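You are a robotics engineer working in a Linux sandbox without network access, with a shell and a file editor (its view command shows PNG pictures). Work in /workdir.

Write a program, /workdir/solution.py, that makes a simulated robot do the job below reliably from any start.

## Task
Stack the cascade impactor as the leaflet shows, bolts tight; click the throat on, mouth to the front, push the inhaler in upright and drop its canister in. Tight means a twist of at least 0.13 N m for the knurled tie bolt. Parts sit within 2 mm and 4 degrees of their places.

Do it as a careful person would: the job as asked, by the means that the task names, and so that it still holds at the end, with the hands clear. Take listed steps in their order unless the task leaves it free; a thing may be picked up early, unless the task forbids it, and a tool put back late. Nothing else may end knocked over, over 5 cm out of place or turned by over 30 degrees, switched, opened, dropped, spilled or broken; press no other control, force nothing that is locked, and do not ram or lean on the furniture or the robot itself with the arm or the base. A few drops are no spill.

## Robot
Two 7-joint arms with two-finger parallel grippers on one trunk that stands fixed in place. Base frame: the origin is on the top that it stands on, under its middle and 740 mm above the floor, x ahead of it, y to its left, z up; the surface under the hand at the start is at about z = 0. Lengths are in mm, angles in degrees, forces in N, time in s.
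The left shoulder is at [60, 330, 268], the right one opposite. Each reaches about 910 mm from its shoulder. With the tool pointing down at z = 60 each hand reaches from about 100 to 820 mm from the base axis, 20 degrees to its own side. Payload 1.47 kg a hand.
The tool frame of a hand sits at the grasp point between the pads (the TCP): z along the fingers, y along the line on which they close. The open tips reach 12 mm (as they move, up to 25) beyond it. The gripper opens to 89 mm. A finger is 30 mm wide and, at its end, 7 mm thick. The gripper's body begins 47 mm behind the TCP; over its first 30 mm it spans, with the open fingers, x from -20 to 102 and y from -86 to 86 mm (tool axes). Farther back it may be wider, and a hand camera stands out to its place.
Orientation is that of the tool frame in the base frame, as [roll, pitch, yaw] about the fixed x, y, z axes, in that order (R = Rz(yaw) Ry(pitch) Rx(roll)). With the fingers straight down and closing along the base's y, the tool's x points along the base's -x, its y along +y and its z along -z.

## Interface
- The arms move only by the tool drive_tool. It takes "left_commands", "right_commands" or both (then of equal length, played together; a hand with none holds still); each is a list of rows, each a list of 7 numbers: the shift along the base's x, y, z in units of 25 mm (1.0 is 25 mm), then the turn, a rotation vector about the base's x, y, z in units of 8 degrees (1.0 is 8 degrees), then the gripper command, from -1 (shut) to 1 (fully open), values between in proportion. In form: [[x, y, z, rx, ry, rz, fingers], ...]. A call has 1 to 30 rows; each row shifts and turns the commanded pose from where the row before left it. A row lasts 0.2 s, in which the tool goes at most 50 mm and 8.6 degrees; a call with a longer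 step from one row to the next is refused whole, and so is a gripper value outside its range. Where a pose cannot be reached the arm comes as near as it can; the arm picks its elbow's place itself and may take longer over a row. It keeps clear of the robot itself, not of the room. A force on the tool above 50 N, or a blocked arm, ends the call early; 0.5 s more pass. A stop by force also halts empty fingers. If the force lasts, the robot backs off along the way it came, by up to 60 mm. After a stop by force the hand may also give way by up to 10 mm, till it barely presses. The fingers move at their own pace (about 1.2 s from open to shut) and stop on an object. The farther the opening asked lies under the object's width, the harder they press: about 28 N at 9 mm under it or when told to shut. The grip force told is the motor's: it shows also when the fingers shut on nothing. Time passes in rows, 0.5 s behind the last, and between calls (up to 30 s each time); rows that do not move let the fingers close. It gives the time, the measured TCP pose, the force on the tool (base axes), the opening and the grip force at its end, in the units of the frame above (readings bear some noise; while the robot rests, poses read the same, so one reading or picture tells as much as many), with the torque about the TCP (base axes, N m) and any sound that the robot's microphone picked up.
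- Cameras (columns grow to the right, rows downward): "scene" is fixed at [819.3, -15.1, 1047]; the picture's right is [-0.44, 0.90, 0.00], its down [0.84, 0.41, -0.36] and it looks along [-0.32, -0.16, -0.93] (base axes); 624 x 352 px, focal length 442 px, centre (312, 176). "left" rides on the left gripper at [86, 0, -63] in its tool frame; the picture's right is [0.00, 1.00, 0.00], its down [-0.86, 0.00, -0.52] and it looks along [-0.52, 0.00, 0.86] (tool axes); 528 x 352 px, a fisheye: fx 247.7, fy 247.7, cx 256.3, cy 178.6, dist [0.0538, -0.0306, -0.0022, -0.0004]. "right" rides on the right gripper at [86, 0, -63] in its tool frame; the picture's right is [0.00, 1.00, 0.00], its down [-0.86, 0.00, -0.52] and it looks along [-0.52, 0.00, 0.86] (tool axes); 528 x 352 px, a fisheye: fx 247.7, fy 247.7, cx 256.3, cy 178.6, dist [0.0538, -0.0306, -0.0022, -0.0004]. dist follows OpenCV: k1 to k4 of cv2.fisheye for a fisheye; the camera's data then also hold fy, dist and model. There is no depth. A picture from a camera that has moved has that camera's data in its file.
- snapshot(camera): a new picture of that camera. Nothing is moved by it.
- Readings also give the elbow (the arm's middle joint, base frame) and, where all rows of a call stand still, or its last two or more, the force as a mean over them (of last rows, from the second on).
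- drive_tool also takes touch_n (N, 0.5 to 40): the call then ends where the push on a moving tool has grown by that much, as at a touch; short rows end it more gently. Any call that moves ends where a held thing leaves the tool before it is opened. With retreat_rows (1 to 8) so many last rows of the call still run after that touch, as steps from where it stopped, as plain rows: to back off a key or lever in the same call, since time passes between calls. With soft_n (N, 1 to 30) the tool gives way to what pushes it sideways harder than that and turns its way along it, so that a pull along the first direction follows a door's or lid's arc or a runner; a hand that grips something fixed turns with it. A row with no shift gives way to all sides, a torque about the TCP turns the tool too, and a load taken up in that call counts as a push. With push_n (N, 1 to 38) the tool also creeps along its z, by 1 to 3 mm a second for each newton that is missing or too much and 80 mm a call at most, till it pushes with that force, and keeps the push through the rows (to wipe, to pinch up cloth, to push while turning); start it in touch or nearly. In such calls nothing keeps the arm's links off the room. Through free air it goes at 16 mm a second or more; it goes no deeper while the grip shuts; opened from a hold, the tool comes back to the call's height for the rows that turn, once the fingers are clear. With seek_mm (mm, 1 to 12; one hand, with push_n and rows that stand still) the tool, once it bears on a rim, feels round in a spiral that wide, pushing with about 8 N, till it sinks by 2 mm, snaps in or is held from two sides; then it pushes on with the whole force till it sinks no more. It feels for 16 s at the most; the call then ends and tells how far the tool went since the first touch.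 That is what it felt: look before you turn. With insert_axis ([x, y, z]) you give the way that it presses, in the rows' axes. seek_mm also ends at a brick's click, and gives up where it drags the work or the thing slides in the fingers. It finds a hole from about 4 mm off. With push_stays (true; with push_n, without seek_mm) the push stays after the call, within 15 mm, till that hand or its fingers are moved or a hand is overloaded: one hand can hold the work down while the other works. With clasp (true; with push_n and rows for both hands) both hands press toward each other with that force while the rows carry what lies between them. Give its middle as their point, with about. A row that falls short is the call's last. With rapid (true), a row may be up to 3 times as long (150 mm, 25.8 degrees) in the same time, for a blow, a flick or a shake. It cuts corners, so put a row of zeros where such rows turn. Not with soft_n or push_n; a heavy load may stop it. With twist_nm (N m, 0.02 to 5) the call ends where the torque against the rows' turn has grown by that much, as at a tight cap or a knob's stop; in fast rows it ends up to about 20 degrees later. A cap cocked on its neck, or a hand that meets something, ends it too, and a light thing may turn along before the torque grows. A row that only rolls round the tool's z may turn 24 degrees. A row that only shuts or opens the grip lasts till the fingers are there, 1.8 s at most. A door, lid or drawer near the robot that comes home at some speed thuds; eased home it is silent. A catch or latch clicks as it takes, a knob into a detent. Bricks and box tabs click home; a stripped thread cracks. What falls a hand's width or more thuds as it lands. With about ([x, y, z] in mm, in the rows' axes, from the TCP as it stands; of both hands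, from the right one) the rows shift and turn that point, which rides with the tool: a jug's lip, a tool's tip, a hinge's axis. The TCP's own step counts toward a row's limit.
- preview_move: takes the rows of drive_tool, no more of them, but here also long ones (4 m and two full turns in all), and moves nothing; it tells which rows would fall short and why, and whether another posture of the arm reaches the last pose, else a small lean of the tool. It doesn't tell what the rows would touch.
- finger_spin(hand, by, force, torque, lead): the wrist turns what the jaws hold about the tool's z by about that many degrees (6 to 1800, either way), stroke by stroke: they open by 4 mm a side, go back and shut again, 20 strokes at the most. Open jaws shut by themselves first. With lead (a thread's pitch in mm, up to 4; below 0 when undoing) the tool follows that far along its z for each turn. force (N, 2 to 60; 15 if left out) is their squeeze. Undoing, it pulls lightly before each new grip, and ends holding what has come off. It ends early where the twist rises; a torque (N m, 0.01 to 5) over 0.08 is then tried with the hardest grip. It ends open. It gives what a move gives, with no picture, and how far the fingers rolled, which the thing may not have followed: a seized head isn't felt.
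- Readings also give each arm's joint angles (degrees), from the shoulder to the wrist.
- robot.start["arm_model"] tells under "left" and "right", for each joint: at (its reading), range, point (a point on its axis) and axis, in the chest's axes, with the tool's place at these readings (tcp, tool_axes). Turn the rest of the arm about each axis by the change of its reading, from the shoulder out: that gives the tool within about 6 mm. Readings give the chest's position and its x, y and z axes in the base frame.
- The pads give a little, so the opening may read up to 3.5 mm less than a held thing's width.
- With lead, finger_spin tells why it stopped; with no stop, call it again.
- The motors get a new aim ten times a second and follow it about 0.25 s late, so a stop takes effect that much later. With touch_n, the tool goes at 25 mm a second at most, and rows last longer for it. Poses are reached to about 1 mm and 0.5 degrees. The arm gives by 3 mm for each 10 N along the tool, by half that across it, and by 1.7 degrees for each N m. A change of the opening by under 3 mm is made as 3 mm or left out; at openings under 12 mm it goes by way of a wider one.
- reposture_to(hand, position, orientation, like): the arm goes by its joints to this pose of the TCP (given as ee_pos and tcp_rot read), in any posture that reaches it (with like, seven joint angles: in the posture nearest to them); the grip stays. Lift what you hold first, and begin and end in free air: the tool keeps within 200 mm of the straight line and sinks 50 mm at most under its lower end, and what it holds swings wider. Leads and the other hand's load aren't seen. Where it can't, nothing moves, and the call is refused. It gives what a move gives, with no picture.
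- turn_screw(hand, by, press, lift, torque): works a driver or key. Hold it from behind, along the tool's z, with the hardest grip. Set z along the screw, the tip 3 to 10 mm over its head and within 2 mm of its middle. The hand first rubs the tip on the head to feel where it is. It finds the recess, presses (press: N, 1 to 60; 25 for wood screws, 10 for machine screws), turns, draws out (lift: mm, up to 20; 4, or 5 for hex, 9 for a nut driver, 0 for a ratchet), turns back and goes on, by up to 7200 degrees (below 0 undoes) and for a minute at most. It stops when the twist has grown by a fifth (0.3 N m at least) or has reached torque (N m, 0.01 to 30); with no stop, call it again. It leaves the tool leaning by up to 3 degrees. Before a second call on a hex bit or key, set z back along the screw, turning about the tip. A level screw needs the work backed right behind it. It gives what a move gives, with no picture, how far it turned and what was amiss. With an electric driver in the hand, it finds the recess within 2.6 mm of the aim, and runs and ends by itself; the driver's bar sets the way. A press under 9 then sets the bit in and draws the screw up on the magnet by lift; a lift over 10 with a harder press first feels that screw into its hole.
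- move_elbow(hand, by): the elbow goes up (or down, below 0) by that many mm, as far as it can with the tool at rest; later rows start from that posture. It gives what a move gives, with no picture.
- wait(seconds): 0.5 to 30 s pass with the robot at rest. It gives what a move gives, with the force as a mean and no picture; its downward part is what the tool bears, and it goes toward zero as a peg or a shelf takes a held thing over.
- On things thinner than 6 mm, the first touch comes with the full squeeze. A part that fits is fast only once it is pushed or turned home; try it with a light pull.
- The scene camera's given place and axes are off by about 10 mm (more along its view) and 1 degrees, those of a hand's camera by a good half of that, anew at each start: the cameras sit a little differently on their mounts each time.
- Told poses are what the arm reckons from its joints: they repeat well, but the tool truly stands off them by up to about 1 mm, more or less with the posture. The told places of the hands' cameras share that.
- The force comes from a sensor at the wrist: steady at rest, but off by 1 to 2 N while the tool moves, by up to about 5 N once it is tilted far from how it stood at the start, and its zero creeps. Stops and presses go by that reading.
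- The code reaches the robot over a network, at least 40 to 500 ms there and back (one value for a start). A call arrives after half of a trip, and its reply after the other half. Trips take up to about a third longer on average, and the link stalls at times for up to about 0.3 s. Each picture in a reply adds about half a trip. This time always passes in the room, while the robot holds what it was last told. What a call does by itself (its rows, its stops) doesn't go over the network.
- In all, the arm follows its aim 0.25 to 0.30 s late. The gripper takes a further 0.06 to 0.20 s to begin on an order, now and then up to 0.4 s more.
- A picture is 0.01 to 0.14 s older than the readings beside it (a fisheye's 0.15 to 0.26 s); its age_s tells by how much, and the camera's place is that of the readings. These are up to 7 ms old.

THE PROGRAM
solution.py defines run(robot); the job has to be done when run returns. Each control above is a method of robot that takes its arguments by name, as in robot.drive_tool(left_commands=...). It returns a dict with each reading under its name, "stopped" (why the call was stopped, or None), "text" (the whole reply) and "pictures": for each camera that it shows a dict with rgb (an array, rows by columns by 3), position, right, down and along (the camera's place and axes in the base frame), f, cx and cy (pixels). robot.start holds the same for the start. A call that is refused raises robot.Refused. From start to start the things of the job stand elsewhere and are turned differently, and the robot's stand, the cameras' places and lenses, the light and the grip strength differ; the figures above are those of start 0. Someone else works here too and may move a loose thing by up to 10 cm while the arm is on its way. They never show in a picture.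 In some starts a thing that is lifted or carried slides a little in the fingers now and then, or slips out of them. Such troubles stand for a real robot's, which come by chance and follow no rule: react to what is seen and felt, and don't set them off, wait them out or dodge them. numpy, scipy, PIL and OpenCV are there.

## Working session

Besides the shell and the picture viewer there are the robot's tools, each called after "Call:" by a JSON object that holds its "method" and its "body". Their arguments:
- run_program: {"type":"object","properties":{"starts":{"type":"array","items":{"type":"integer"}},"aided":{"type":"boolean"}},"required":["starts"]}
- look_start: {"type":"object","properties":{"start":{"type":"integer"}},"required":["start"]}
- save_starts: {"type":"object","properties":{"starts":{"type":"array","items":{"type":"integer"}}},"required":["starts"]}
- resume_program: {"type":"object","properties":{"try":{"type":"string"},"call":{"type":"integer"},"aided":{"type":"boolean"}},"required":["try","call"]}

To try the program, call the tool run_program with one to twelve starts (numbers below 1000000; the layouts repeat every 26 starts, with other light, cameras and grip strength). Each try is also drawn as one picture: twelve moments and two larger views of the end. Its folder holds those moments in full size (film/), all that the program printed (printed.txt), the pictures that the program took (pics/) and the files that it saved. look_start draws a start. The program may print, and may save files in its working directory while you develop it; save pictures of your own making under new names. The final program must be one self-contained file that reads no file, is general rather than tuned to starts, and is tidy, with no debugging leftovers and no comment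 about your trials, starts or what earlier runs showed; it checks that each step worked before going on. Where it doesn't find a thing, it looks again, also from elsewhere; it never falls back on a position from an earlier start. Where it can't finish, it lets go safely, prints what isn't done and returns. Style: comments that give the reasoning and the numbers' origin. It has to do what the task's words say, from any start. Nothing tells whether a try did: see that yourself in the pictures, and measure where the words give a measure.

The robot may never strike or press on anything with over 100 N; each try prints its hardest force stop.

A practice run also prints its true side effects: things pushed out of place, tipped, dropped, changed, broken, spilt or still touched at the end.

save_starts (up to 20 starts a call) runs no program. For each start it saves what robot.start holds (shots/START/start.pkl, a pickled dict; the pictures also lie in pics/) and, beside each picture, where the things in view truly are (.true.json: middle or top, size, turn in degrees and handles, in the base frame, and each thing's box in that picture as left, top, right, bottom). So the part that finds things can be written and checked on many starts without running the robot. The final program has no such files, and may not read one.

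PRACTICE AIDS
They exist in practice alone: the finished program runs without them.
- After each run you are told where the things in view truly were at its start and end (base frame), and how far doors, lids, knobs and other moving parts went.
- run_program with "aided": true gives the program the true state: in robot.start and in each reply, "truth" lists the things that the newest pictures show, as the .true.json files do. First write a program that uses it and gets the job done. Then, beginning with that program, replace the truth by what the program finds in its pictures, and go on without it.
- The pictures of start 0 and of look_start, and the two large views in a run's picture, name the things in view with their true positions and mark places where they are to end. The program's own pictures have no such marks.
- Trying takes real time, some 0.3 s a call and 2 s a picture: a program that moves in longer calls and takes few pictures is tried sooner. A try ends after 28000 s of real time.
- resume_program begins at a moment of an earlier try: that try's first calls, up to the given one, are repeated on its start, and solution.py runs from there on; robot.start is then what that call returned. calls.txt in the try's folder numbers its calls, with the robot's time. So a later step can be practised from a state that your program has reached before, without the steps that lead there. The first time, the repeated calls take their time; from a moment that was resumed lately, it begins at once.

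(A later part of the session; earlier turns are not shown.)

```bash
cd /workdir; wc -l src/*; cat build.sh; ls
```

```text
  157 src/a_geometry.py
  251 src/b_shapes.py
  153 src/c_view.py
  200 src/d_find.py
  168 src/e_arm.py
  169 src/f_parts.py
  237 src/g_bench.py
  306 src/h_handling.py
  272 src/i_job.py
 1913 total
#!/bin/bash
# build.sh [RUN N]: core.py (with dev lines), solution.py (dev harness, resuming at the step that begins at call N); build.sh final: the clean program
cd /workdir; cat src/[a-y]_*.py > core.py
if [ "$1" = final ]; then grep -v '#DEV' core.py > solution.py; else cat core.py dev.py > solution.py; [ -n "$1" ] && sed -i "s|^RESUME = None|RESUME = ('/workdir/runs/$1', $2)|" solution.py; fi; true
build.sh
core.py
dev.py
dv.py
exp1.py
exp2.py
exp3.py
exp4.py
fitdev.py
harvest.py
lg.py
lib0.py
m1.py
m2.py
m3.py
m4.py
m5.py
main.py
pics
pv.py
replay.py
rp.py
runs
shots
solution.py
src
st.py
start0
t1.py
t10.py
t11.py
t12.py
t13.py
t14.py
t15.py
t16.py
t17.py
t18.py
t19.py
t2.py
t20.py
t21.py
t22.py
t23.py
t24.py
t25.py
t26.py
t27.py
t28.py
t29.py
t3.py
t30.py
t31.py
t32.py
t33.py
t34.py
t35.py
t36.py
t37.py
t38.py
t39.py
t4.py
t40.py
t41.py
t42.py
t43.py
t44.py
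t45.py
t46.py
t47.py
t48.py
t49.py
t5.py
t50.py
t51.py
t52.py
t6.py
t7.py
t8.py
t9.py
tr.sh
v
v1.pkl
v2.pkl
v3.pkl
v5.pkl
vt.py
xb.sh
```

```bash
cd /workdir; cat src/h_handling*
```

```text
# ---------------------------------------------------------------------------
# Taking a part and bringing it to its seat
# ---------------------------------------------------------------------------

def awkwardness(arm, tool, width, relief):
    """What it costs to have the tool there and on its way there: crowding by other things, an arm
    that is nearly straight or folded, and a wrist that is nearly straight or at the end of its
    roll (175 degrees)."""
    lean = lean_of(tool.axes)
    righted = Pose(tool.place + 70 * UP, attitude(tool.yaw, np.clip(lean, -25, 25)))
    spans, bends, rolls = np.abs([arm.posture(pose) for pose in (tool, righted)]).T
    spare, span, bend, roll = UPPER_ARM + FOREARM - max(spans), min(spans), min(bends), max(rolls)
    if spare < 14 or span < 190 or bend < 15 or roll > 164:
        return math.inf
    wants = np.maximum([(35 - spare) / 10, (280 - span) / 20, (35 - bend) / 5, (roll / 110) ** 2], 0)
    return relief.crowding(tool.point(hand_hull(width + 12))) + wants @ wants


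class Handling(Bench):
    def plan(self, part, seat):
        """Chooses an arm and a grasp, and where the part goes: to its seat (None) or, if it has
        fallen, to a free place first. There it stands up, or is a quarter turn nearer to it."""
        def to_seat(arm, grasp):
            if LEAST_LEAN <= wrap(grasp.slant) <= MOST_LEAN and abs(grasp.axes[2, 1]) < 0.01:
                yield 0, seat.poses_for(part, grasp), True

        def aside(arm, grasp):
            if part.kind.stand:
                yield from to_seat(arm, grasp)
            for lean in wrap(grasp.slant + np.arange(0, 360, 90)):
                if LEAST_LEAN <= lean <= MOST_LEAN:
                    rest = Thing(part.shape, Pose(np.zeros(3), attitude(0, lean) @ grasp.axes.T))
                    rest.place = -at_height(rest.middle, rest.corners[:, 2].min())
                    turns = round(rest.tilt / 90)
                    if turns or not part.kind.stand:
                        toll = 60 * turns + ((lean - 15) / 20) ** 2
                        yield toll, (place @ rest for place in places[arm]), False

        choice = part.standing and self.choose(part, part.standing_grasps(), to_seat)
        if not choice:
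            places = {arm: self.free_places(arm, part) for arm in self.arms}
            choice = self.choose(part, part.fallen_grasps(), aside)
        if not choice:
            raise Trouble(f"neither hand can take the {part.kind.name} to its place")
        arm, grasp, goal, seated = choice
        seat.spin = goal.yaw - seat.host.yaw
        return arm, grasp, None if seated else goal

    def choose(self, part, grasps, goals):
        """The least awkward arm, grasp and goal; `goals` offers lots of them with a toll each."""
        here, there = Relief(self.things()), Relief(self.things(without=part))
        takings = [(grasp.toll + awkwardness(arm, part @ grasp, grasp.width, here)
                    + (0 if arm is part.finder else 6), arm, grasp)
                   for grasp, arm in itertools.product(grasps, self.arms)]
        least, choice = 300, None
        for cost, arm, grasp in sorted(takings, key=lambda taking: taking[0]):
            for toll, poses, seated in goals(arm, grasp) if cost < least else ():
                for pose in poses if cost + toll < least else ():
                    total = cost + toll + awkwardness(arm, pose @ grasp, grasp.width, there)
                    if total < least:
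                        least, choice = total, (arm, grasp, pose, seated)
                        info = (arm.side, "toll %.0f take %.0f goal %.0f total %.0f" % (grasp.toll, cost, toll, total), "lean %.0f %.0f" % (lean_of((part @ grasp).axes), lean_of((pose @ grasp).axes)), "roll %.0f %.0f" % (arm.roll(part @ grasp), arm.roll(pose @ grasp)), grasp.width, pose.place, "tilt %.0f %.0f" % (part.tilt, pose.tilt))  #DEV
        trace("plan", part.kind.name, *(info if choice else ()))  #DEV
        return choice

    def free_places(self, arm, part):
        """Some level places, each with a yaw at which the hand can lean far either way. The table
        surely is there between the boards and the trunk."""
        relief, radius = Relief(self.things(without=part)), part.shape.radius + 20
        corners = np.vstack([board.corners for board in self.boards] + [self.trunk.place])
        table = cv2.convexHull(np.float32(corners[:, :2]))
        disc = np.array([r * heading(a) for r in np.arange(0, radius, 6) for a in range(0, 360, 10)])
        places = []
        for place in lattice(((240, 660), (-500, 340), (0, 0)), 30):
            heights = relief.heights(place + disc)
            if (cv2.pointPolygonTest(table, tuple(place[:2]), True) > radius
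                    and heights.min() == heights.max() <= BOARD_TOP):
                place = at_height(place, heights[0])
                for yaw in range(0, 360, 30):
                    tools = [Pose(place + 35 * UP, attitude(yaw, lean)) for lean in (-30, 60)]
                    cost = sum(awkwardness(arm, tool, 70, relief) for tool in tools)
                    places.append((cost + apart(place, part.place) / 100, upright(place, yaw)))
        return [place for _, place in sorted(places, key=lambda option: option[0])[:8]]

    def see(self, view, part, freedoms, doubt=0):
        """Refines a part's pose by a picture. Returns whether the picture bears it out. Where its
        place is in doubt by some mm, its rings can be mistaken for each other; a poor fit is then
        begun anew from places round about."""
        best, score, sight = None, 0, part.middle - view.eye
        if -sight[2] < 0.3 * length(sight):  # so flat a view tells only where it is sideways
            freedoms = np.array([[*heading(bearing(sight) + 90), 0, 0, 0]])
        for way in [np.zeros(3)] + [doubt * heading(a) for a in range(0, 360, 60) if doubt]:
            if score < 0.75:
                guess = Thing(part.shape, part.shifted(way))
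                agreed = fit([view], guess, freedoms, screens=self.screens(part))
                if agreed > score + 0.05:
                    best, score = guess, agreed
        trace("   see", part.kind.name, best and part.own(best.place), best and wrap(best.yaw - part.yaw), score)  #DEV
        if score > 0.5:
            part.put(best)
        return score > 0.5

    def take(self, arm, part, grasp):
        """Looks at the part from above and from close by, and grips it. Returns whether it is
        held; it may no longer be at its place."""
        def above(height):
            tool = part @ grasp
            away = UP - tool.axes[2, 1] * tool.axes[:, 1]  # along the pads
            return tool.shifted(height * away / away[2])

        self.use(arm).asked = grasp.width + 14
        tips = (part @ grasp).point([[x, 0, tip_reach(grasp.width)] for x in (-15, 15)])[:, 2].min()
        over = part.top - tips  # this far up, the fingers are clear of it
        self.travel(arm, above(max(over + 25, 75 - tips)))
        part.found = self.see(arm.look(), part, part.freedoms, doubt=3)
        if part.found:
            arm.go(above(over + 12))
            part.found = self.see(arm.look(), part, part.freedoms)
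        if part.found:
            arm.go(above(over + 6), within=0.8)
            if not arm.move(above(0), pace=5, touch_n=6) and self.grip(arm, part, grasp):
                return True
            arm.go(above(over + 25), pace=15)
        return False

    def grip(self, arm, part, grasp):
        """Shuts the fingers round the part and measures how it lies in them."""
        arm.set_opening(0)
        trace("   gripped", arm.opening, float(arm.reading("grip_force")), arm.tool.place - (part @ grasp).place)  #DEV
        part.axes = turn((arm.tool.yaw - (part @ grasp).yaw) * UP) @ part.axes  # the pads square it
        if abs(arm.opening - grasp.width) > 2.5 or not self.see(arm.look(), part, SLIDE):
            arm.set_opening(grasp.width + 14)
            return False
        arm.held, arm.grip, arm.held_width = part, arm.tool.inverse @ part, arm.opening
        part.origin = Pose(part.place, part.axes)
        return True

    def carry(self, arm, goal):
        self.travel(arm, goal @ arm.grip.inverse)

    def release(self, arm):
        """Lets go, and goes up till the fingertips are 25 mm over the part."""
        rise = arm.held.top + 25 - arm.tool.point([0, 0, tip_reach(arm.opening)])[2]
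        arm.let_go(10)
        arm.shift(rise * UP, pace=15)

    def set_down(self, arm, pose):
        """Lowers the part that is held to a pose, by touch, and lets go."""
        part = arm.held
        drop = 12 + (part.kind.stand.top if part.kind.stand and pose.tilt < 5 else 0)
        self.carry(arm, pose.shifted(drop * UP))
        arm.shift(-(drop + 10) * UP, pace=2, touch_n=4)
        trace("   set down", part.place - pose.place, arm.reading("force"), arm.reading("joint angles"))  #DEV
        self.release(arm)
        part.put(pose)

    def see_stack(self, views, rough=None):
        """Refines the pose of the stack, if the pictures bear it out; the fittings go along. Only
        the base's edges count, so that the errors of the stages' places don't add up."""
        stack = Thing(self.stack.shape, rough or self.stack)
        screens = self.fittings + [arm.held for arm in self.arms if arm.held]
        score = fit(views, stack, SLIDE_AND_TURN, screens=screens)
        trace("   stack", stack.place[:2], stack.yaw, score)  #DEV
        if score <= 0.5:
            return False
        for fitting in self.fittings:
            fitting.put(stack @ self.stack.inverse @ fitting)
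        self.stack.put(stack)
        return True

    def find_stack(self, arm):
        """Looks for the stack from several sides; it stands loose and may have been moved."""
        top = max(thing.top for thing in (self.stack, *self.fittings))
        hanging = length(arm.grip.place) if arm.held else 25
        for rolls in ((-70, 0, 70), (-120, -40, 40, 120)):
            trace("search stack")  #DEV
            views = self.look_around(arm, self.stack.place, max(top + hanging + 20, 180), rolls)
            rough, _ = Ground(views, self.stack.place, 130).find(BASE)
            if self.see_stack(views) or self.see_stack(views, rough):
                return
        raise Trouble("the stack was not found")

    def see_load(self, arm, view):
        """Measures how the part lies in the fingers now. Returns whether it has slid in them."""
        part, tool = arm.held, arm.tool
        before = tool @ arm.grip
        part.put(before)
        slid = not self.see(view, part, SLIDE) or length(part.place - before.place) > 1.8
        if slid:  # which way it went shows only in its size, so the best of several fits is kept
            guesses = [Thing(part.shape, before.shifted(tool.axes @ way))
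                       for way in lattice(((-5, 5), (0, 0), (-5, 5)), 5)]
            scores = [fit([view], guess, SHIFT, screens=self.fittings) for guess in guesses]
            part.put(guesses[np.argmax(scores)])
            trace("   SLID", (part.place - before.place) @ tool.axes, max(scores))  #DEV
        arm.grip = tool.inverse @ part
        return slid

    def see_host(self, view, seat):
        """Refines the pose of what has the seat. The throat hides the stack from over its mouth."""
        seen = seat.host in (self.throat, self.inhaler) or self.see_stack([view])
        if seat.host is self.stack:
            return seen
        return self.see(view, seat.host, SLIDE if seat.host is self.inhaler else SLIDE_AND_TURN)

    def line_up(self, arm, seat):
        """Brings the part in line with its seat. One picture shows both, so the errors of the
        camera's place fall out."""
        for _ in range(5):
            view = arm.look()
            if self.see_load(arm, view) and seat.host is self.stack:
                raise Slid  # these seats are so shallow that the height must be known
            if not self.see_host(view, seat):
                self.find_stack(arm)
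                self.carry(arm, seat.hover())
            elif length(seat.hover().place - arm.held.place) > 3:
                arm.go(seat.hover() @ arm.grip.inverse, within=1)
            else:
                arm.go(seat.pose(seat.near) @ arm.grip.inverse, within=0.5, pace=10)
                return
        raise Trouble(f"the {arm.held.kind.name} could not be lined up")

    def feel_home(self, arm, seat, force, beyond=3.0):
        """Moves the part along its way till it touches. Returns how far it then is from home."""
        arm.shift(seat.inward * (seat.short_of(arm.held) + beyond), pace=1.5, touch_n=force)
        trace("   felt", seat.host.own(arm.held.place) - seat.place, arm.reading("force"))  #DEV
        return seat.short_of(arm.held)

    def settle(self, arm, seat, force, rows=6):
        """Presses, giving way sideways, so that the seat's bevel centres the part. Returns how
        far it then is from home."""
        before = arm.tool  #DEV
        arm.stand(rows, push_n=force, soft_n=1, insert_axis=seat.inward.tolist())
        trace("   settled", seat.host.own(arm.held.place) - seat.place, "tool", before.own(arm.tool.place), turn_between(before.axes, arm.tool.axes), arm.reading("force"))  #DEV
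        return seat.short_of(arm.held)

    def seat_part(self, arm, seat, insert):
        """A picture doesn't tell well how far along its line of sight a part is. So where the
        part won't go in, it is next taken to lie higher or lower in the fingers."""
        self.carry(arm, seat.hover())
        for change in (0, 0, 1.5, -3, 4.5, -6, 3):
            if change and seat.host is self.stack:
                raise Slid
            sight = arm.grip.place - arm.camera.place
            arm.grip = arm.grip.shifted(change * sight / sight[2])
            self.line_up(arm, seat)
            if insert(arm, seat):
                return
            arm.shift(-seat.inward * (seat.far - seat.short_of(arm.held)), pace=6, soft_n=2)
        raise Trouble(f"the {arm.held.kind.name} does not go home")

    def is_seated(self, arm, part, seat):
        """Whether a picture shows the part at rest in its seat."""
        view = arm.look()
        self.see_host(view, seat)
        part.put(seat.rest())
        seen = self.see(view, part, SLIDE_AND_TURN if part in (self.cone, self.throat) else SLIDE)
        trace("   seated", seat.host.own(part.place) - seat.place)  #DEV
        return seen

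    def bring(self, part, seat, insert):
        """One go at bringing a part to its seat. Returns whether it is there."""
        arm, grasp, aside = self.plan(part, seat)
        if not self.take(arm, part, grasp):
            return False
        try:
            if aside:
                self.set_down(arm, aside)
            else:
                try:
                    self.seat_part(arm, seat, insert)
                except Slid:
                    print(f"The {part.kind.name} is set down, to be taken anew.")
                    self.set_down(arm, part.origin)
                    return False
                self.release(arm)
                if self.is_seated(arm, part, seat):
                    return True
        except Lost:
            print(f"The {part.kind.name} has slipped out of the fingers.")
            arm.set_opening(grasp.width + 10)
        part.found = False
        return False

    def install(self, part, seat, insert):
        """Takes a part to its seat and has `insert` put it in; looks for it anew where need be."""
        for _ in range(12):
            if not part.found:
                self.search(part, seat)
            if seat.has(part) or self.bring(part, seat, insert):
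                self.loose.remove(part)
                return
        raise Trouble(f"the {part.kind.name} is not in its place")

    def let_go_safely(self):
        """Puts back what a hand still holds, or else lowers it onto what is under it."""
        for arm in self.arms:
            with contextlib.suppress(Trouble, Lost, self.robot.Refused):
                if arm.held:
                    self.set_down(arm, arm.held.origin)
            with contextlib.suppress(Trouble, Lost, self.robot.Refused):
                if arm.held:
                    arm.shift(-arm.held.place[2] * UP, pace=5, touch_n=4)
                arm.let_go(8)
                arm.shift(60 * UP, pace=15)
```

```bash
cd /workdir; cat src/i_job*
```

```text
# ---------------------------------------------------------------------------
# The job
# ---------------------------------------------------------------------------

# Heights over the table, found by touch.
CONE_LEVEL = FIRST_LEVEL + 6 * STAGE_RISE
EAR_TOP = CONE_LEVEL + 14
BOLT_REST = 49.0    # a bolt's tip, as it stands on the thread in its post
BOLT_DOWN = 43.0    # and once its head is on the ear; the pitch is 1 mm
THROAT_LEVEL = 147.3

# The cone's neck stands close by a bolt's head: at this height of the TCP and this opening the
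# fingers roll round the head and clear the neck by about 2 mm.
SPIN_HEIGHT = 181.3
SPIN_OPENING = 27.5
TIGHT = 0.13  # N m, as the task asks


class Job(Handling):
    def steps(self):
        """The leaflet's steps, in its order."""
        yield "find the parts", self.survey
        for number, stage in enumerate(self.stages):
            level, name = FIRST_LEVEL + number * STAGE_RISE, stage.kind.name
            if number:
                yield f"put a cup under the {name}", lambda: self.stack_up(self.next_cup(), level)
            else:
                yield "put the filter on the base", lambda: self.stack_up(self.filter, level)
            yield f"stack the {name}", lambda: self.stack_up(stage, level)
        yield "put the cone on", lambda: self.stack_up(self.cone, CONE_LEVEL)
        yield "put the bolts in", self.put_bolts_in
        yield "tighten the bolts", self.tighten_bolts
        yield "click the throat on", self.fit_throat
        yield "push the inhaler in", self.fit_inhaler
        yield "drop the canister in", self.fit_canister
        yield "set the inhaler straight", self.square_inhaler
        yield "take the hands away", self.clear_hands

    def next_cup(self):
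        """The cups are all alike; they are taken from right to left."""
        return min((cup for cup in self.cups if cup in self.loose), key=lambda cup: cup.place[1])

    def stack_up(self, part, level):
        def insert(arm, seat):
            # The arm drifts by half a millimetre as it comes down, so the aim is mended on the way.
            stopped = any(arm.move(seat.pose(out) @ arm.grip.inverse, pace=1.5, touch_n=4)
                          for out in (4.5, 1.5))
            short = seat.short_of(part) if stopped else self.feel_home(arm, seat, 4)
            # A part that stays on the seat's rim stands 2.5 to 3 mm high.
            return short < 1.2 or short < 4.5 and self.settle(arm, seat, 5) < 1.5

        # The lowest parts are lined up from above the posts.
        self.install(part, Seat(self.stack, level * UP, max(22, 60 - level), 8), insert)
        if part is self.cone:  # the plays of the stages add up, so it is kept track of by itself
            part.axes = turn(wrap(part.yaw - self.stack.yaw, 180) * UP) @ self.stack.axes
            self.fittings.append(part)
        else:
            self.stack.shape += part.shape.body.moved(z=level)

    def put_bolts_in(self):
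        for bolt, side in zip(sorted(self.bolts, key=lambda bolt: -length(bolt.place)), (-1, 1)):
            self.put_bolt_in(bolt, side)

    def put_bolt_in(self, bolt, side):
        def insert(arm, seat):
            # Through the cone's ear first; then toward the post, and the loose cone goes along.
            arm.shift(-18 * UP, pace=2, touch_n=2)
            if seat.short_of(bolt) > ear - 8:
                return False
            over_post = self.stack.point([0, side * POST_Y, BOLT_REST + 12])
            arm.shift(over_post - bolt.place, pace=5, touch_n=5)
            return self.feel_home(arm, seat, 3, beyond=6) < 8 and self.settle(arm, seat, 3) < 4.5

        ear = EAR_TOP - BOLT_REST
        place = [0, side * POST_Y, BOLT_REST - CONE_LEVEL]
        self.install(bolt, Seat(self.cone, place, ear + 11, ear + 5, facing=-90 * side), insert)
        self.fittings.append(bolt)

    def see_head(self, bolt):
        """Measures where a bolt's head is, and returns the arm, which is then over it. Pictures
        from opposite sides give its middle free of the camera's errors. The fingers stand on
        either side of it, neither toward the cone's neck."""
        arm = self.use(self.nearest_arm(self.stack.place))
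        arm.asked, height = SPIN_OPENING, SPIN_HEIGHT + 32
        for _ in range(3):
            outward, views = arm.outward_yaw(bolt.place), []
            roll = np.clip((self.stack.yaw + 90 - outward) % 180, 25, 155)
            for yaw in (outward + roll - 180, outward + roll):
                self.travel(arm, Pose(at_height(bolt.place, height), attitude(yaw)))
                views.append(arm.look())
            self.see_stack(views)
            heads = [Thing(BOLT_HEAD, upright(at_height(bolt.place, z)))
                     for z in (BOLT_DOWN, BOLT_REST)]
            scores = [fit(views, head, SHIFT, (6, 4, 3, 2, 1.5)) for head in heads]
            trace("   head", self.stack.own(heads[np.argmax(scores)].place), max(scores), roll)  #DEV
            if max(scores) > 0.5:
                bolt.put(heads[np.argmax(scores)])
                return arm
            self.find_stack(arm)
        raise Trouble("a bolt's head was not found")

    def reach_round(self, arm, bolt):
        """Lowers the open fingers round the head that they stand over."""
        goal = Pose(at_height(bolt.place, SPIN_HEIGHT), attitude(arm.tool.yaw))
        for _ in range(3):
            arm.go(goal.shifted(18 * UP), within=0.6)
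            if not arm.move(goal, pace=4, touch_n=4):
                return
        raise Trouble("the fingers do not get round a bolt's head")

    def wind_back(self, arm):
        """Opens, and rolls anticlockwise to where the wrist has room for a stroke."""
        arm.set_opening(SPIN_OPENING)
        angle = 135 - arm.roll_now()
        count = max(1, math.ceil(abs(angle) / 22.5))
        righting = turn_between(arm.tool.axes, attitude(arm.tool.yaw))
        rise = SPIN_HEIGHT - arm.tool.place[2]
        arm.drive([[0, 0, rise, *righting]] + [[0, 0, 0, 0, 0, angle / count]] * count)

    def leave(self, arm):
        arm.set_opening(SPIN_OPENING)
        arm.shift(25 * UP, pace=12)

    def spin(self, arm, angle):
        """Turns the head in strokes. The grip is light, so that the head can sink in it, and the
        hand gives way sideways, so that it doesn't drag the base about."""
        while True:
            stroke = min(angle, arm.roll_now() + 135)
            count = math.ceil(stroke / 22.5)
            arm.asked = BOLT_KIND.width - 4.8
            rows = [np.zeros(6)] * 2 + [[0, 0, 0, 0, 0, -stroke / count]] * count
            angle -= stroke
            if arm.drive(rows, twist_nm=0.12, soft_n=2) or angle < 20:
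                return
            self.wind_back(arm)

    def run_down(self, bolt):
        """Spins a bolt down till its head is just short of the ear. One that went on alone would
        lever the cone up on the other side, and lift the other bolt off its thread."""
        for _ in range(4):
            arm = self.see_head(bolt)
            if bolt.place[2] < BOLT_DOWN + 2:
                return
            # While it stands on the thread, its height is known better than the pictures tell.
            height = BOLT_REST if bolt.place[2] > BOLT_REST - 1.5 else bolt.place[2]
            self.reach_round(arm, bolt)
            self.spin(arm, 360 * (height - BOLT_DOWN - 0.5))
            self.leave(arm)
        raise Trouble("a bolt does not take its thread")

    def tighten(self, bolt, wanted):
        """Turns on with the hardest grip till the head bears that twist, and returns what it has
        borne. The twist is read twice at rest: while the bolt still gives, it dies away there."""
        arm = self.see_head(bolt)
        self.reach_round(arm, bolt)
        borne = 0
        for stroke in range(8):
            self.wind_back(arm)
            zero = np.mean([arm.twist() for _ in range(3)])
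            arm.asked = 0
            arm.stand(3, soft_n=2)
            seen = []  #DEV
            # The twist comes and goes with the head's eight flats, so readings are taken in threes.
            for angle in (15, 15, 15, 45, 15, 15, 90, 15, 15):
                arm.drive([[0, 0, 0, 0, 0, -5]] * (angle // 5))
                twist = arm.twist() - zero
                seen.append(twist)  #DEV
                if twist > max(borne, min(wanted, TIGHT)):
                    borne = max(borne, min(twist, arm.twist() - zero))
                if borne >= wanted:
                    break
            trace("   twists", np.array(seen), borne, arm.reading("force"), float(arm.reading("grip_force")))  #DEV
            # The fingers slip on the head at about 0.2 N m; weak ones may not get that far.
            if borne >= wanted or borne > TIGHT and stroke > 4:
                break
        self.leave(arm)
        return borne

    def tighten_bolts(self):
        """By turns, so that the cone stays level; the last round shows that both still hold."""
        for bolt in self.bolts:
            self.run_down(bolt)
        for wanted in (0.07, 0.17, 0.17):
            borne = [self.tighten(bolt, wanted) for bolt in self.bolts]
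        print("The bolts bear", " and ".join(f"{twist:.2f}" for twist in borne), "N m.")
        if min(borne) < TIGHT:
            raise Trouble("a bolt does not get tight")

    def fit_throat(self):
        def insert(arm, seat):
            # Its bore narrows 9 mm short of home. The catch takes at about 20 N.
            if self.feel_home(arm, seat, 4) > 14 or self.settle(arm, seat, 5, rows=12) > 6:
                return False
            for force in (10, 18, 23, 28):
                arm.stand(8, push_n=force, soft_n=2, insert_axis=seat.inward.tolist())
                trace("   pushed", force, seat.short_of(arm.held), arm.reading("force"))  #DEV
                if arm.heard:
                    return True
            return False

        self.install(self.throat, Seat(self.cone, (THROAT_LEVEL - CONE_LEVEL) * UP, 26, 20), insert)
        self.fittings.append(self.throat)

    def inhaler_seat(self):
        """The play in the throat's mouth lets the inhaler sag by 3 degrees."""
        sag = Pose([0.2, 0, -0.6], turn([0, 3, 0]))
        return Seat(self.throat, [49.8, 0, 23.4], 26, 18, way=[1, 0, 0], sag=sag)

    def fit_inhaler(self):
        def insert(arm, seat):
            # It slides in easily; over 4 N at this height would tip the stack.
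            return self.settle(arm, seat, 3, rows=25) < 3

        self.install(self.inhaler, self.inhaler_seat(), insert)
        self.inhaler.shape = INHALER.body + INHALER_RIM  # it may swivel; the canister's way is here
        self.fittings.append(self.inhaler)

    def fit_canister(self):
        def insert(arm, seat):
            # It is let go 3 mm over its seat, before the fingers meet the inhaler's rim.
            short = self.feel_home(arm, seat, 3, beyond=-3)
            if 38 < short < 46 and self.settle(arm, seat, 2, rows=3) < 38:
                short = self.feel_home(arm, seat, 3, beyond=-3)
            return short < 15

        self.install(self.canister, Seat(self.inhaler, 15 * UP, 51, 46), insert)
        self.fittings.append(self.canister)

    def square_inhaler(self):
        """The canister may have nudged it aside: 0.5 mm there are 1.3 degrees about the mouth.
        Pads that close lightly on it set it straight again."""
        seat = self.inhaler_seat()
        arm, grasp, _ = self.plan(self.inhaler, seat)
        self.use(arm).asked = grasp.width + 14
        self.travel(arm, (seat.rest() @ grasp).shifted(75 * UP))
        self.see_host(arm.look(), seat)
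        if arm.move(seat.rest() @ grasp, pace=5, touch_n=3):
            raise Trouble("the fingers do not get round the inhaler")
        for go in range(6):
            seen = self.is_seated(arm, self.inhaler, seat)
            aside = self.throat.own(self.inhaler.place)[1]
            if not seen or abs(aside) < 0.5 or go == 5:
                break
            goal = arm.tool.shifted(-aside * self.throat.axes[:, 1]) if go else seat.rest() @ grasp
            arm.go(goal, within=0.4)
            arm.set_opening(grasp.width - 3)
            arm.set_opening(grasp.width + 14)
        arm.shift(75 * UP, pace=15)
        if not seen or abs(aside) > 1.5:
            raise Trouble("the inhaler does not sit straight")

    def clear_hands(self):
        for arm in self.arms:
            self.park(arm)


def run(robot):
    job = Job(robot)
    steps = job.steps()
    for name, step in steps:
        trace("STEP", name)  #DEV
        try:
            step()
        except (Trouble, robot.Refused) as trouble:
            DEV["over"] = True; trace("TROUBLE", _tb.format_exc()); steps = ()  #DEV
            print(f"Stopped: {trouble}.")
            print("Not done:", "; ".join([name] + [later for later, _ in steps]))
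            job.let_go_safely()
            return
    print("The impactor is assembled.")
```

```bash
cd /workdir; cat src/f_parts* src/g_bench*
```

```text
# ---------------------------------------------------------------------------
# The parts
# ---------------------------------------------------------------------------

ANY_WAY = tuple(range(0, 360, 15))
ON_END = turn([90, 0, 0])


class Hold(NamedTuple):
    """Where the pads can take a part, whichever way it lies."""
    middle: tuple                 # the point between them
    width: float
    twists: tuple = ()            # the tool's yaws against the part's; none if it is round there
    axes: np.ndarray = np.eye(3)  # ON_END: they close along its axis instead


class Patch(NamedTuple):
    """Some points on a part, and the names that their colour may have at some tilts of it."""
    points: Shape
    colours: set
    tilts: tuple = (0, 180)


class Kind(NamedTuple):
    name: str
    shape: Shape
    patches: list
    holds: list              # for when it has fallen; the rest is for when it stands
    width: float             # the opening that is read with it in the fingers
    tips: float              # how far over its foot the fingertips hold it
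    period: int = 0          # it looks the same after this turn; 0 if it is round
    twists: tuple = ANY_WAY  # the tool's yaws against its own in which it is held
    ahead: float = 0.0       # how far in front of its axis it is held
    stand: Shape = None      # what it stands in, if it cannot by itself


def metal(points):
    """Bare metal is pale only while it faces up; else it mirrors what lies about."""
    return Patch(points, {"pale"}, (0, 20))


def round_holds(z, width, height):
    return [Hold((0, 0, z), width), Hold((0, 0, height / 2), height, (0, 180), ON_END)]


def stage_kind(colour):
    return Kind(f"{colour} stage", STAGE, [Patch(ring(25.2, 18) + ring(27, 12), {colour})],
                round_holds(10.5, 53.5, 22), 53.5, 4)


STAGE_KINDS = [stage_kind(c) for c in ("purple", "blue", "green", "yellow", "orange", "red")]
FILTER_KIND = Kind("filter", FILTER, [metal(ring(10, 11.2)), Patch(ring(18, 4), {"black"})],
                   round_holds(6, 36, 11.5), 36, 6)
CUP_KIND = Kind("cup", CUP, [metal(ring(10, 8.7))], round_holds(6, 36, 12), 36, 6)
CONE_KIND = Kind("cone", CONE, [metal(ring(13, 36.4))],
                 [Hold((0, 0, 7), 54, (90, 270)), Hold((0, 0, 30), 30)], 54, 4, 180, (90, 270))
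BOLT_KIND = Kind("bolt", BOLT, [Patch(ring(6, 120.2), {"black", "grey"})],
                 [Hold((0, 0, 113), 21.8), Hold((0, 0, 80), 5)], 21.8, 107.5, stand=SLEEVE)
ROUND_MOUTH = (rectangle(22, 31, 10, 49.8) + rectangle(22, 31, 10, 21.9)
               + line((26, 0, 26), (26, 0, 46), 1).on_both_sides(16.2))
THROAT_KIND = Kind("throat", THROAT, [Patch(ROUND_MOUTH, {"red", "orange"})],
                   [Hold((1, 0, 38), 30, (0, 180)), Hold((10.6, 0, 38), 51, (90, 270))],
                   30, 25, 360, (0, 180), stand=SOCKET)
# Held with the camera over its mouthpiece, and a little forward so that the fingers stay off
# the throat.
INHALER_KIND = Kind("inhaler", INHALER, [Patch(ring(14.4, 40) + ring(14.4, 50), {"teal", "blue"})],
                    round_holds(40, 28.3, 56), 28.3, 8, 360, (0,), 3)
# Only the band on its label tells its ends apart.
CANISTER_KIND = Kind("canister", CANISTER,
                     [metal(ring(6, 54.3)), Patch(ring(11.7, 46.5), {"teal", "blue"}, (20, 160))],
                     round_holds(35, 22.7, 54.5), 22.7, 42)


class Grasp(Pose):
    """The tool's pose in a part's frame, given by the middle of its fingertips. The slant is its
    lean while the part stands, or lies on a side."""

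    def __init__(self, tips, axes, width, slant, toll):
        super().__init__(tips - tip_reach(width) * axes[:, 2], axes)
        self.width, self.slant, self.toll = width, slant, toll


class Part(Thing):
    def __init__(self, kind):
        super().__init__(kind.shape, upright(np.zeros(3)))
        self.kind = kind
        self.found = False
        self.standing = True  # upright on a board or the table
        self.finder = None    # the arm that found it
        self.origin = None    # the pose from which it was taken

    @property
    def freedoms(self):
        return SLIDE if self.standing and not self.kind.period else SLIDE_AND_TURN

    @property
    def ups(self):
        """Directions in its frame, so that one is about upward however it has fallen."""
        for tilt in range(0, 181, 15):
            count = 4 * math.ceil(5 * heading(tilt)[1] - 0.01) or 1
            for side in np.arange(0, self.kind.period or 1, 360 / count):
                yield turn(side * UP) @ turn([0, tilt, 0]) @ UP

    def standing_grasps(self):
        """Upright ones are best. A leaning finger's corner dips, so it holds higher."""
        kind = self.kind
        for twist, lean in itertools.product(kind.twists, range(-24, 25, 6)):
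            tips = [kind.ahead * (1 + abs(lean) / 8), 0,
                    kind.tips + 15 * abs(math.sin(math.radians(lean)))]
            yield Grasp(tips, attitude(twist, lean), kind.width, lean, (lean / 6) ** 2)

    def fallen_grasps(self):
        """All those that close about level. Near the table, only a corner of the pads may get
        at the part; it is better held deep in their middle."""
        for rank, hold in enumerate(self.kind.holds):
            twists = hold.twists or bearing(self.axes[2]) + np.array(ANY_WAY)
            for twist, slant in itertools.product(twists, range(0, 360, 10)):
                axes = hold.axes @ attitude(twist, slant)
                lean = lean_of(self.axes @ axes)
                cant = math.degrees(math.asin(np.clip(self.axes[2] @ axes[:, 1], -1, 1)))
                if LEAST_LEAN <= lean <= MOST_LEAN and abs(cant) < 25:
                    toll = 5 * rank + ((lean - 15) / 20) ** 2 + (cant / 4) ** 2
                    for aside, depth in itertools.product((-11, -6, 0, 6, 11), (0, 3, 7, 12)):
                        yield Grasp(hold.middle + axes @ [aside, 0, depth], axes, hold.width, slant,
                                    toll + (aside / 6) ** 2 + ((12 - depth) / 4) ** 2)


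class Seat:
    """Where a part belongs: a place in the frame of its host, with a way out from it. The part
    is lined up by a picture `far` mm out, and goes on by touch from `near` mm out."""

    def __init__(self, host, place, far, near, way=UP, facing=None, sag=None):
        self.host, self.far, self.near = host, far, near
        self.place, self.way = np.array(place, float), np.array(way, float)
        self.facing = facing  # about which yaw of the tool, against the host's, it is in sight
        self.sag = sag        # how the part moves once it is let go
        self.spin = 0.0       # the part's yaw against the host's

    def pose(self, out=0.0):
        """The part's pose that many mm before it is home."""
        return self.host @ upright(self.place + out * self.way, self.spin)

    def hover(self):
        return self.pose(self.far)

    def rest(self):
        return self.pose() @ self.sag if self.sag else self.pose()

    @property
    def inward(self):
        return -self.host.axes @ self.way

    def short_of(self, part):
        """How many mm the part still has to go."""
        return float((self.host.own(part.place) - self.place) @ self.way)

    def poses_for(self, part, grasp):
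        """The poses in which a part that is held so can be put in."""
        for spin in range(0, 360, part.kind.period or 15):
            if self.facing is None or abs(wrap(spin + grasp.yaw - self.facing)) < 46:
                yield self.host @ upright(self.place, spin)

    def has(self, part):
        """Whether the part is in its place, as the task measures it."""
        rest = self.rest()
        yaw = wrap(part.yaw - rest.yaw, part.kind.period) if part.kind.period else 0
        return length(part.place - rest.place) < 2 and max((rest.inverse @ part).tilt, abs(yaw)) < 4


# ---------------------------------------------------------------------------
# The bench: what lies where, and how the hands get about over it
# ---------------------------------------------------------------------------

class Bench:
    def __init__(self, robot):
        self.robot = robot
        self.arms = [Arm(robot, "left"), Arm(robot, "right")]
        self.stages = [Part(kind) for kind in STAGE_KINDS]
        self.cups = [Part(CUP_KIND) for _ in range(5)]
        self.bolts = [Part(BOLT_KIND) for _ in range(2)]
        self.filter, self.cone, self.throat, self.inhaler, self.canister = map(
            Part, (FILTER_KIND, CONE_KIND, THROAT_KIND, INHALER_KIND, CANISTER_KIND))
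        # In the order of the search: a small outline also fits inside a larger part.
        self.loose = [*self.stages, self.cone, self.throat, self.inhaler, *self.bolts,
                      self.canister, self.filter, *self.cups]
        self.trunk = Thing(TRUNK, upright(np.zeros(3)))
        self.leaflet = None
        self.boards = []
        self.stands = []    # the sleeves and the socket on the boards
        self.stack = None   # the base with what is stacked on it
        self.fittings = []  # the parts that sit on the stack off its axis, or turned

    def things(self, without=None):
        things = [self.trunk, self.leaflet, *self.boards, *self.stands, self.stack, *self.fittings]
        things += [part for part in self.loose if part.found]
        return [thing for thing in things if thing not in (None, without)]

    def screens(self, thing):
        """What may hide some of a thing."""
        return [other for other in self.things(without=thing) if other is not self.leaflet
                and other not in self.boards and apart(other.place, thing.place) < 150]

    def nearest_arm(self, place):
        return min(self.arms, key=lambda arm: apart(arm.shoulder, place))

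    def use(self, arm):
        for other in self.arms:
            if other is not arm:
                self.park(other)
        return arm

    def park(self, arm):
        """Out of the other arm's way, and above the leaflet."""
        place = at_height(arm.shoulder + [370, 100 * arm.sign, 0], 330)
        if length(place - arm.tool.place) > 20:
            roll = np.clip(arm.roll_now(), -110, 110)
            self.travel(arm, Pose(place, attitude(arm.outward_yaw(place) + roll)), 290)

    def travel(self, arm, goal, lowest=0.0):
        """Takes the tool to a pose, over whatever is in the way. A part is carried gently and no
        higher than it must be, so that it has not far to fall."""
        relief = Relief(self.things(without=arm.held))
        hull = hand_hull(round(arm.opening if arm.held else max(arm.opening, arm.asked)))
        room, pace = (10, 20) if arm.held else (22, 40)
        if arm.held:
            hull = np.vstack([hull, arm.grip.point(arm.held.shape.corners)])
        way = arm.way_to(goal, pace)
        line = np.array([pose.place[2] for pose in way])
        needed = line + [room - relief.headroom(pose.point(hull), 14) for pose in way]
        needed = maximum_filter1d(np.maximum(needed, lowest), 3)  # the arm cuts corners
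        ends = [0, -1] if arm.held else slice(None)
        needed[ends] = np.maximum(needed, line)[ends]
        heights = np.minimum(np.maximum.accumulate(needed), np.maximum.accumulate(needed[::-1])[::-1])
        way = [Pose(at_height(pose.place, z), pose.axes) for pose, z in zip(way, heights)]
        stopped = arm.follow([arm.tool, way[0], *way], pace)
        if stopped:
            raise Trouble(f"the {arm.side} arm was stopped: {stopped}")
        arm.lift_elbow()
        if length(goal.place - arm.tool.place) > 2:
            arm.go(goal, pace=pace)

    def look_around(self, arm, middle, z, rolls):
        """Pictures of a place from several sides, from as near over it as the hand can get."""
        self.use(arm)
        if not arm.held:
            arm.asked = FULL_OPENING
        relief, views = Relief(self.things(without=arm.held)), []
        for roll in sorted(rolls, reverse=bool(arm.roll_now() > 0)):
            yaw = arm.outward_yaw(middle) + roll
            pose = Pose(at_height(middle - 0.08 * z * heading(yaw), z), attitude(yaw))
            for _ in range(40):
                if relief.headroom(pose.point(hand_hull(FULL_OPENING)), 14) < 22:
                    pose = pose.shifted(10 * UP)
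                elif arm.posture(pose)[0] > UPPER_ARM + FOREARM - 40:
                    pose = pose.shifted(10 * heading(arm.outward_yaw(pose.place)))
            # Things that have not been found yet are passed well above.
            self.travel(arm, pose, 240 if apart(pose.place, arm.tool.place) > 80 else z)
            views.append(arm.look())
        return views

    def survey(self):
        """Finds the large things from afar; then each hand looks over one board and the base,
        which also tells how its camera truly sits; then the parts are found."""
        self.find_large_things()
        areas = []
        for arm, board in zip(self.arms, self.boards):
            views = self.look_around(arm, board.place, 265, (-110, 0, 110))
            pairs = [self.look_around(arm, self.stack.place, z, (-90, 90)) for z in (180, 95)]
            self.calibrate(arm, board, views, pairs)
            areas.append(Area(arm, views, board.place, 170, 1))
            leaflet, score = Ground(views, self.leaflet.place, 50).find(LEAFLET)
            trace("leaflet", self.leaflet.place, self.leaflet.yaw, leaflet.place, leaflet.yaw, float(score))  #DEV
            if arm is self.nearest_arm(leaflet.place) and score > 0.6:
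                self.leaflet = leaflet
        for part in self.loose:
            if not self.locate(part, areas):
                self.search(part)
            if part.kind.stand and part.standing:
                self.stands.append(Thing(part.kind.stand, part))

    def find_large_things(self):
        picture = self.robot.start["pictures"]["scene"]
        for _ in range(3):
            ground, things, scores = Ground([View(picture)], np.array([400, -50, 0]), 500), [], []
            for shape in (BOARD, BOARD, BASE, LEAFLET):
                thing, score = ground.find(shape, things)
                things, scores = things + [thing], scores + [score]
            trace("large", np.array(scores))  #DEV
            if min(scores) > 0.42:
                *boards, self.stack, self.leaflet = things
                self.boards = sorted(boards, key=lambda board: -board.place[1])
                return
            for arm in self.arms:  # an arm may be in the way
                self.park(arm)
            picture = self.robot.snapshot(camera="scene")["pictures"]["scene"]
        raise Trouble("the boards, the base and the leaflet were not all found")

    def calibrate(self, arm, board, far, pairs):
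        """Corrects the camera's mount till the board and the base stand at one place each in all
        the views. Edges can be mistaken at first, so the best of several beginnings is kept."""
        views = far + sum(pairs, [])
        rough = [Ground(views, board.place, 60).find(BOARD)[0],
                 Ground(views, self.stack.place, 130).find(BASE)[0]]
        results = []
        for offset in np.vstack([np.zeros(3), 6 * np.eye(3), -6 * np.eye(3)]):
            arm.mount[:] = [*offset, 0, 0, 0]
            plates = [Thing(plate.shape, plate) for plate in rough]
            fit_together([(views, plate) for plate in plates], SLIDE_AND_TURN,
                         (24, 18, 13, 9, 6, 4, 2, 1.5), mount=arm.mount)
            score = np.mean([agreement(views, plate) for plate in plates])
            results.append((score, arm.mount.copy(), plates))
        score, arm.mount[:], plates = max(results, key=lambda result: result[0])
        trace("calibrated", arm.side, arm.mount, np.array([r[0] for r in results]), plates[1].place, plates[1].yaw)  #DEV
        if score < 0.5:
            raise Trouble(f"the {arm.side} camera's pictures do not fit the board and the base")
        board.put(plates[0])
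        self.stack.put(plates[1])
        # The arm's own error changes with its posture, but not as the wrist rolls. So the base
        # may stand a little differently for each pair of views from opposite sides.
        scenes = [(far, board)] + [(pair, Thing(BASE, self.stack)) for pair in pairs]
        fit_together(scenes, SLIDE, (3, 2, 1.5, 1.5), mount=arm.mount)
        trace("   then", arm.mount, *[thing.place for _, thing in scenes[1:]])  #DEV
        surface = board.point(lattice(((-115, 115), (-115, 115), (BOARD_TOP, BOARD_TOP)), 20))
        arm.grey = np.median(np.vstack([view.colours(surface) for view in far]), axis=0)

    def locate(self, part, areas):
        """Finds a part that stands on a board, clear of the things that are known."""
        relief, seen = Relief(self.things(without=part)), []
        for area in areas:
            allowed = np.zeros(area.edges.shape, bool)
            level = np.abs(area.levels - BOARD_TOP - part.shape.corners[:, 2].min()).argmin()
            allowed[level] = relief.heights(area.xy, 10) == BOARD_TOP
            sightings = itertools.islice(area.sightings(part.kind, [UP], allowed), 8)
            seen += [(score, thing, area) for thing, score in sightings]
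        for score, thing, area in sorted(seen, key=lambda sighting: -sighting[0]):
            thing = Thing(part.shape + (part.kind.stand or Shape()),
                          Pose(at_height(thing.place, BOARD_TOP), thing.axes))
            if (fit(area.views, thing, part.freedoms, (3, 2, 1.5)) > 0.5
                    and area.bears_out(thing, part.kind.patches)):
                part.put(thing)
                part.found, part.finder = True, area.arm
                trace("located", part.kind.name, part.place, part.yaw, float(score), agreement(area.views, thing))  #DEV
                return True
        return False

    def candidates(self, part, area, seat, least, guesses=()):
        """The poses in which an area's pictures show at least that share of a part's edges, the
        best first. It lies on the table or on something, and in nothing but its seat."""
        others = self.things(without=part)
        relief, bearers = Relief(others), Relief(set(others) - {self.trunk, self.leaflet})
        area.discount(relief)
        levels, under = area.levels[:, None, None], bearers.heights(area.xy, 15)
        allowed = (levels > -5) & (levels < under + 5) & ((levels < 14) | (levels > under - 14))
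        sightings = itertools.islice(area.sightings(part.kind, part.ups, allowed), 60)
        things = []
        for thing in [*guesses, *(thing for thing, _ in sightings)]:
            fit(area.views, thing, FREE, (5, 4, 3, 2, 1.5, 1.5), self.screens(thing))
            if (score := agreement(area.views, thing, self.screens(thing))) > 0.55: trace("   candidate", thing.middle, "tilt %.0f yaw %.0f" % (thing.tilt, bearing(thing.axes[:, 2]) if thing.tilt > 20 else thing.yaw), float(score), relief.headroom(thing.middle[None]), bearers.headroom(thing.corners, 8))  #DEV
            if (relief.headroom(thing.middle[None]) > -3 and thing.corners[:, 2].min() > -7
                    and bearers.headroom(thing.corners, 8) < 8):
                things.append(thing)
        if seat:
            things.append(Thing(part.shape, seat.rest()))
            fit(area.views, things[-1], SLIDE, (3, 2, 1.5), self.screens(things[-1]))
        borne = {thing: borne_out(area.views, thing, self.screens(thing)) for thing in things}
        shown = [thing for thing in things if borne[thing].sum() > max(least * len(borne[thing]), 50)]
        return sorted(shown, key=lambda thing: len(borne[thing]) - 2 * borne[thing].sum())

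    def scan(self, place, z, radius, cell):
        arm = self.nearest_arm(place)
        return Area(arm, self.look_around(arm, place, z, (-110, 0, 110)), place, radius, cell)

    def search(self, part, seat=None):
        """Looks for a part that is not where it was: round there first, then all over the table,
        and at last with less demand. What may be the part is looked at again from close by."""
        part.found, last = False, at_height(part.place, 0)
        spots = sorted(lattice(((300, 540), (-420, 420), (0, 0)), 280), key=lambda s: apart(s, last))
        for least, spot in itertools.product((0.62, 0.5), [last, *spots]):
            trace("search", part.kind.name, spot)  #DEV
            tried = []
            for rough in self.candidates(part, self.scan(spot, 265, 200, 2), seat, least):
                if all(apart(rough.middle, place) > 20 for place in tried):
                    tried.append(rough.middle)
                    area = self.scan(rough.middle, rough.top + 90, 20, 1)
                    for thing in self.candidates(part, area, seat, least, [rough]):
                        if area.bears_out(thing, part.kind.patches):
                            self.adopt(part, thing, area)
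                            return
        raise Trouble(f"the {part.kind.name} was not found")

    def adopt(self, part, thing, area):
        """A part that lies nearly on the table or a board lies just on it."""
        floor = float(Relief(self.boards).heights(thing.middle))
        level = abs(wrap(thing.tilt, 180)) < 6
        if abs(thing.corners[:, 2].min() - floor) < 4:
            middle = thing.middle
            if level:
                up = UP if thing.tilt < 90 else -UP
                thing.axes = Rotation.align_vectors([up], [thing.axes[:, 2]])[0].as_matrix() @ thing.axes
            thing.place += at_height(middle - thing.middle, floor - thing.corners[:, 2].min())
            fit(area.views, thing, SLIDE_AND_TURN, (2, 1.5), self.screens(thing))
        part.put(thing)
        part.found, part.finder, part.standing = True, area.arm, thing.tilt < 0.1
        trace("found", part.kind.name, part.middle, part.tilt, part.yaw)  #DEV
```

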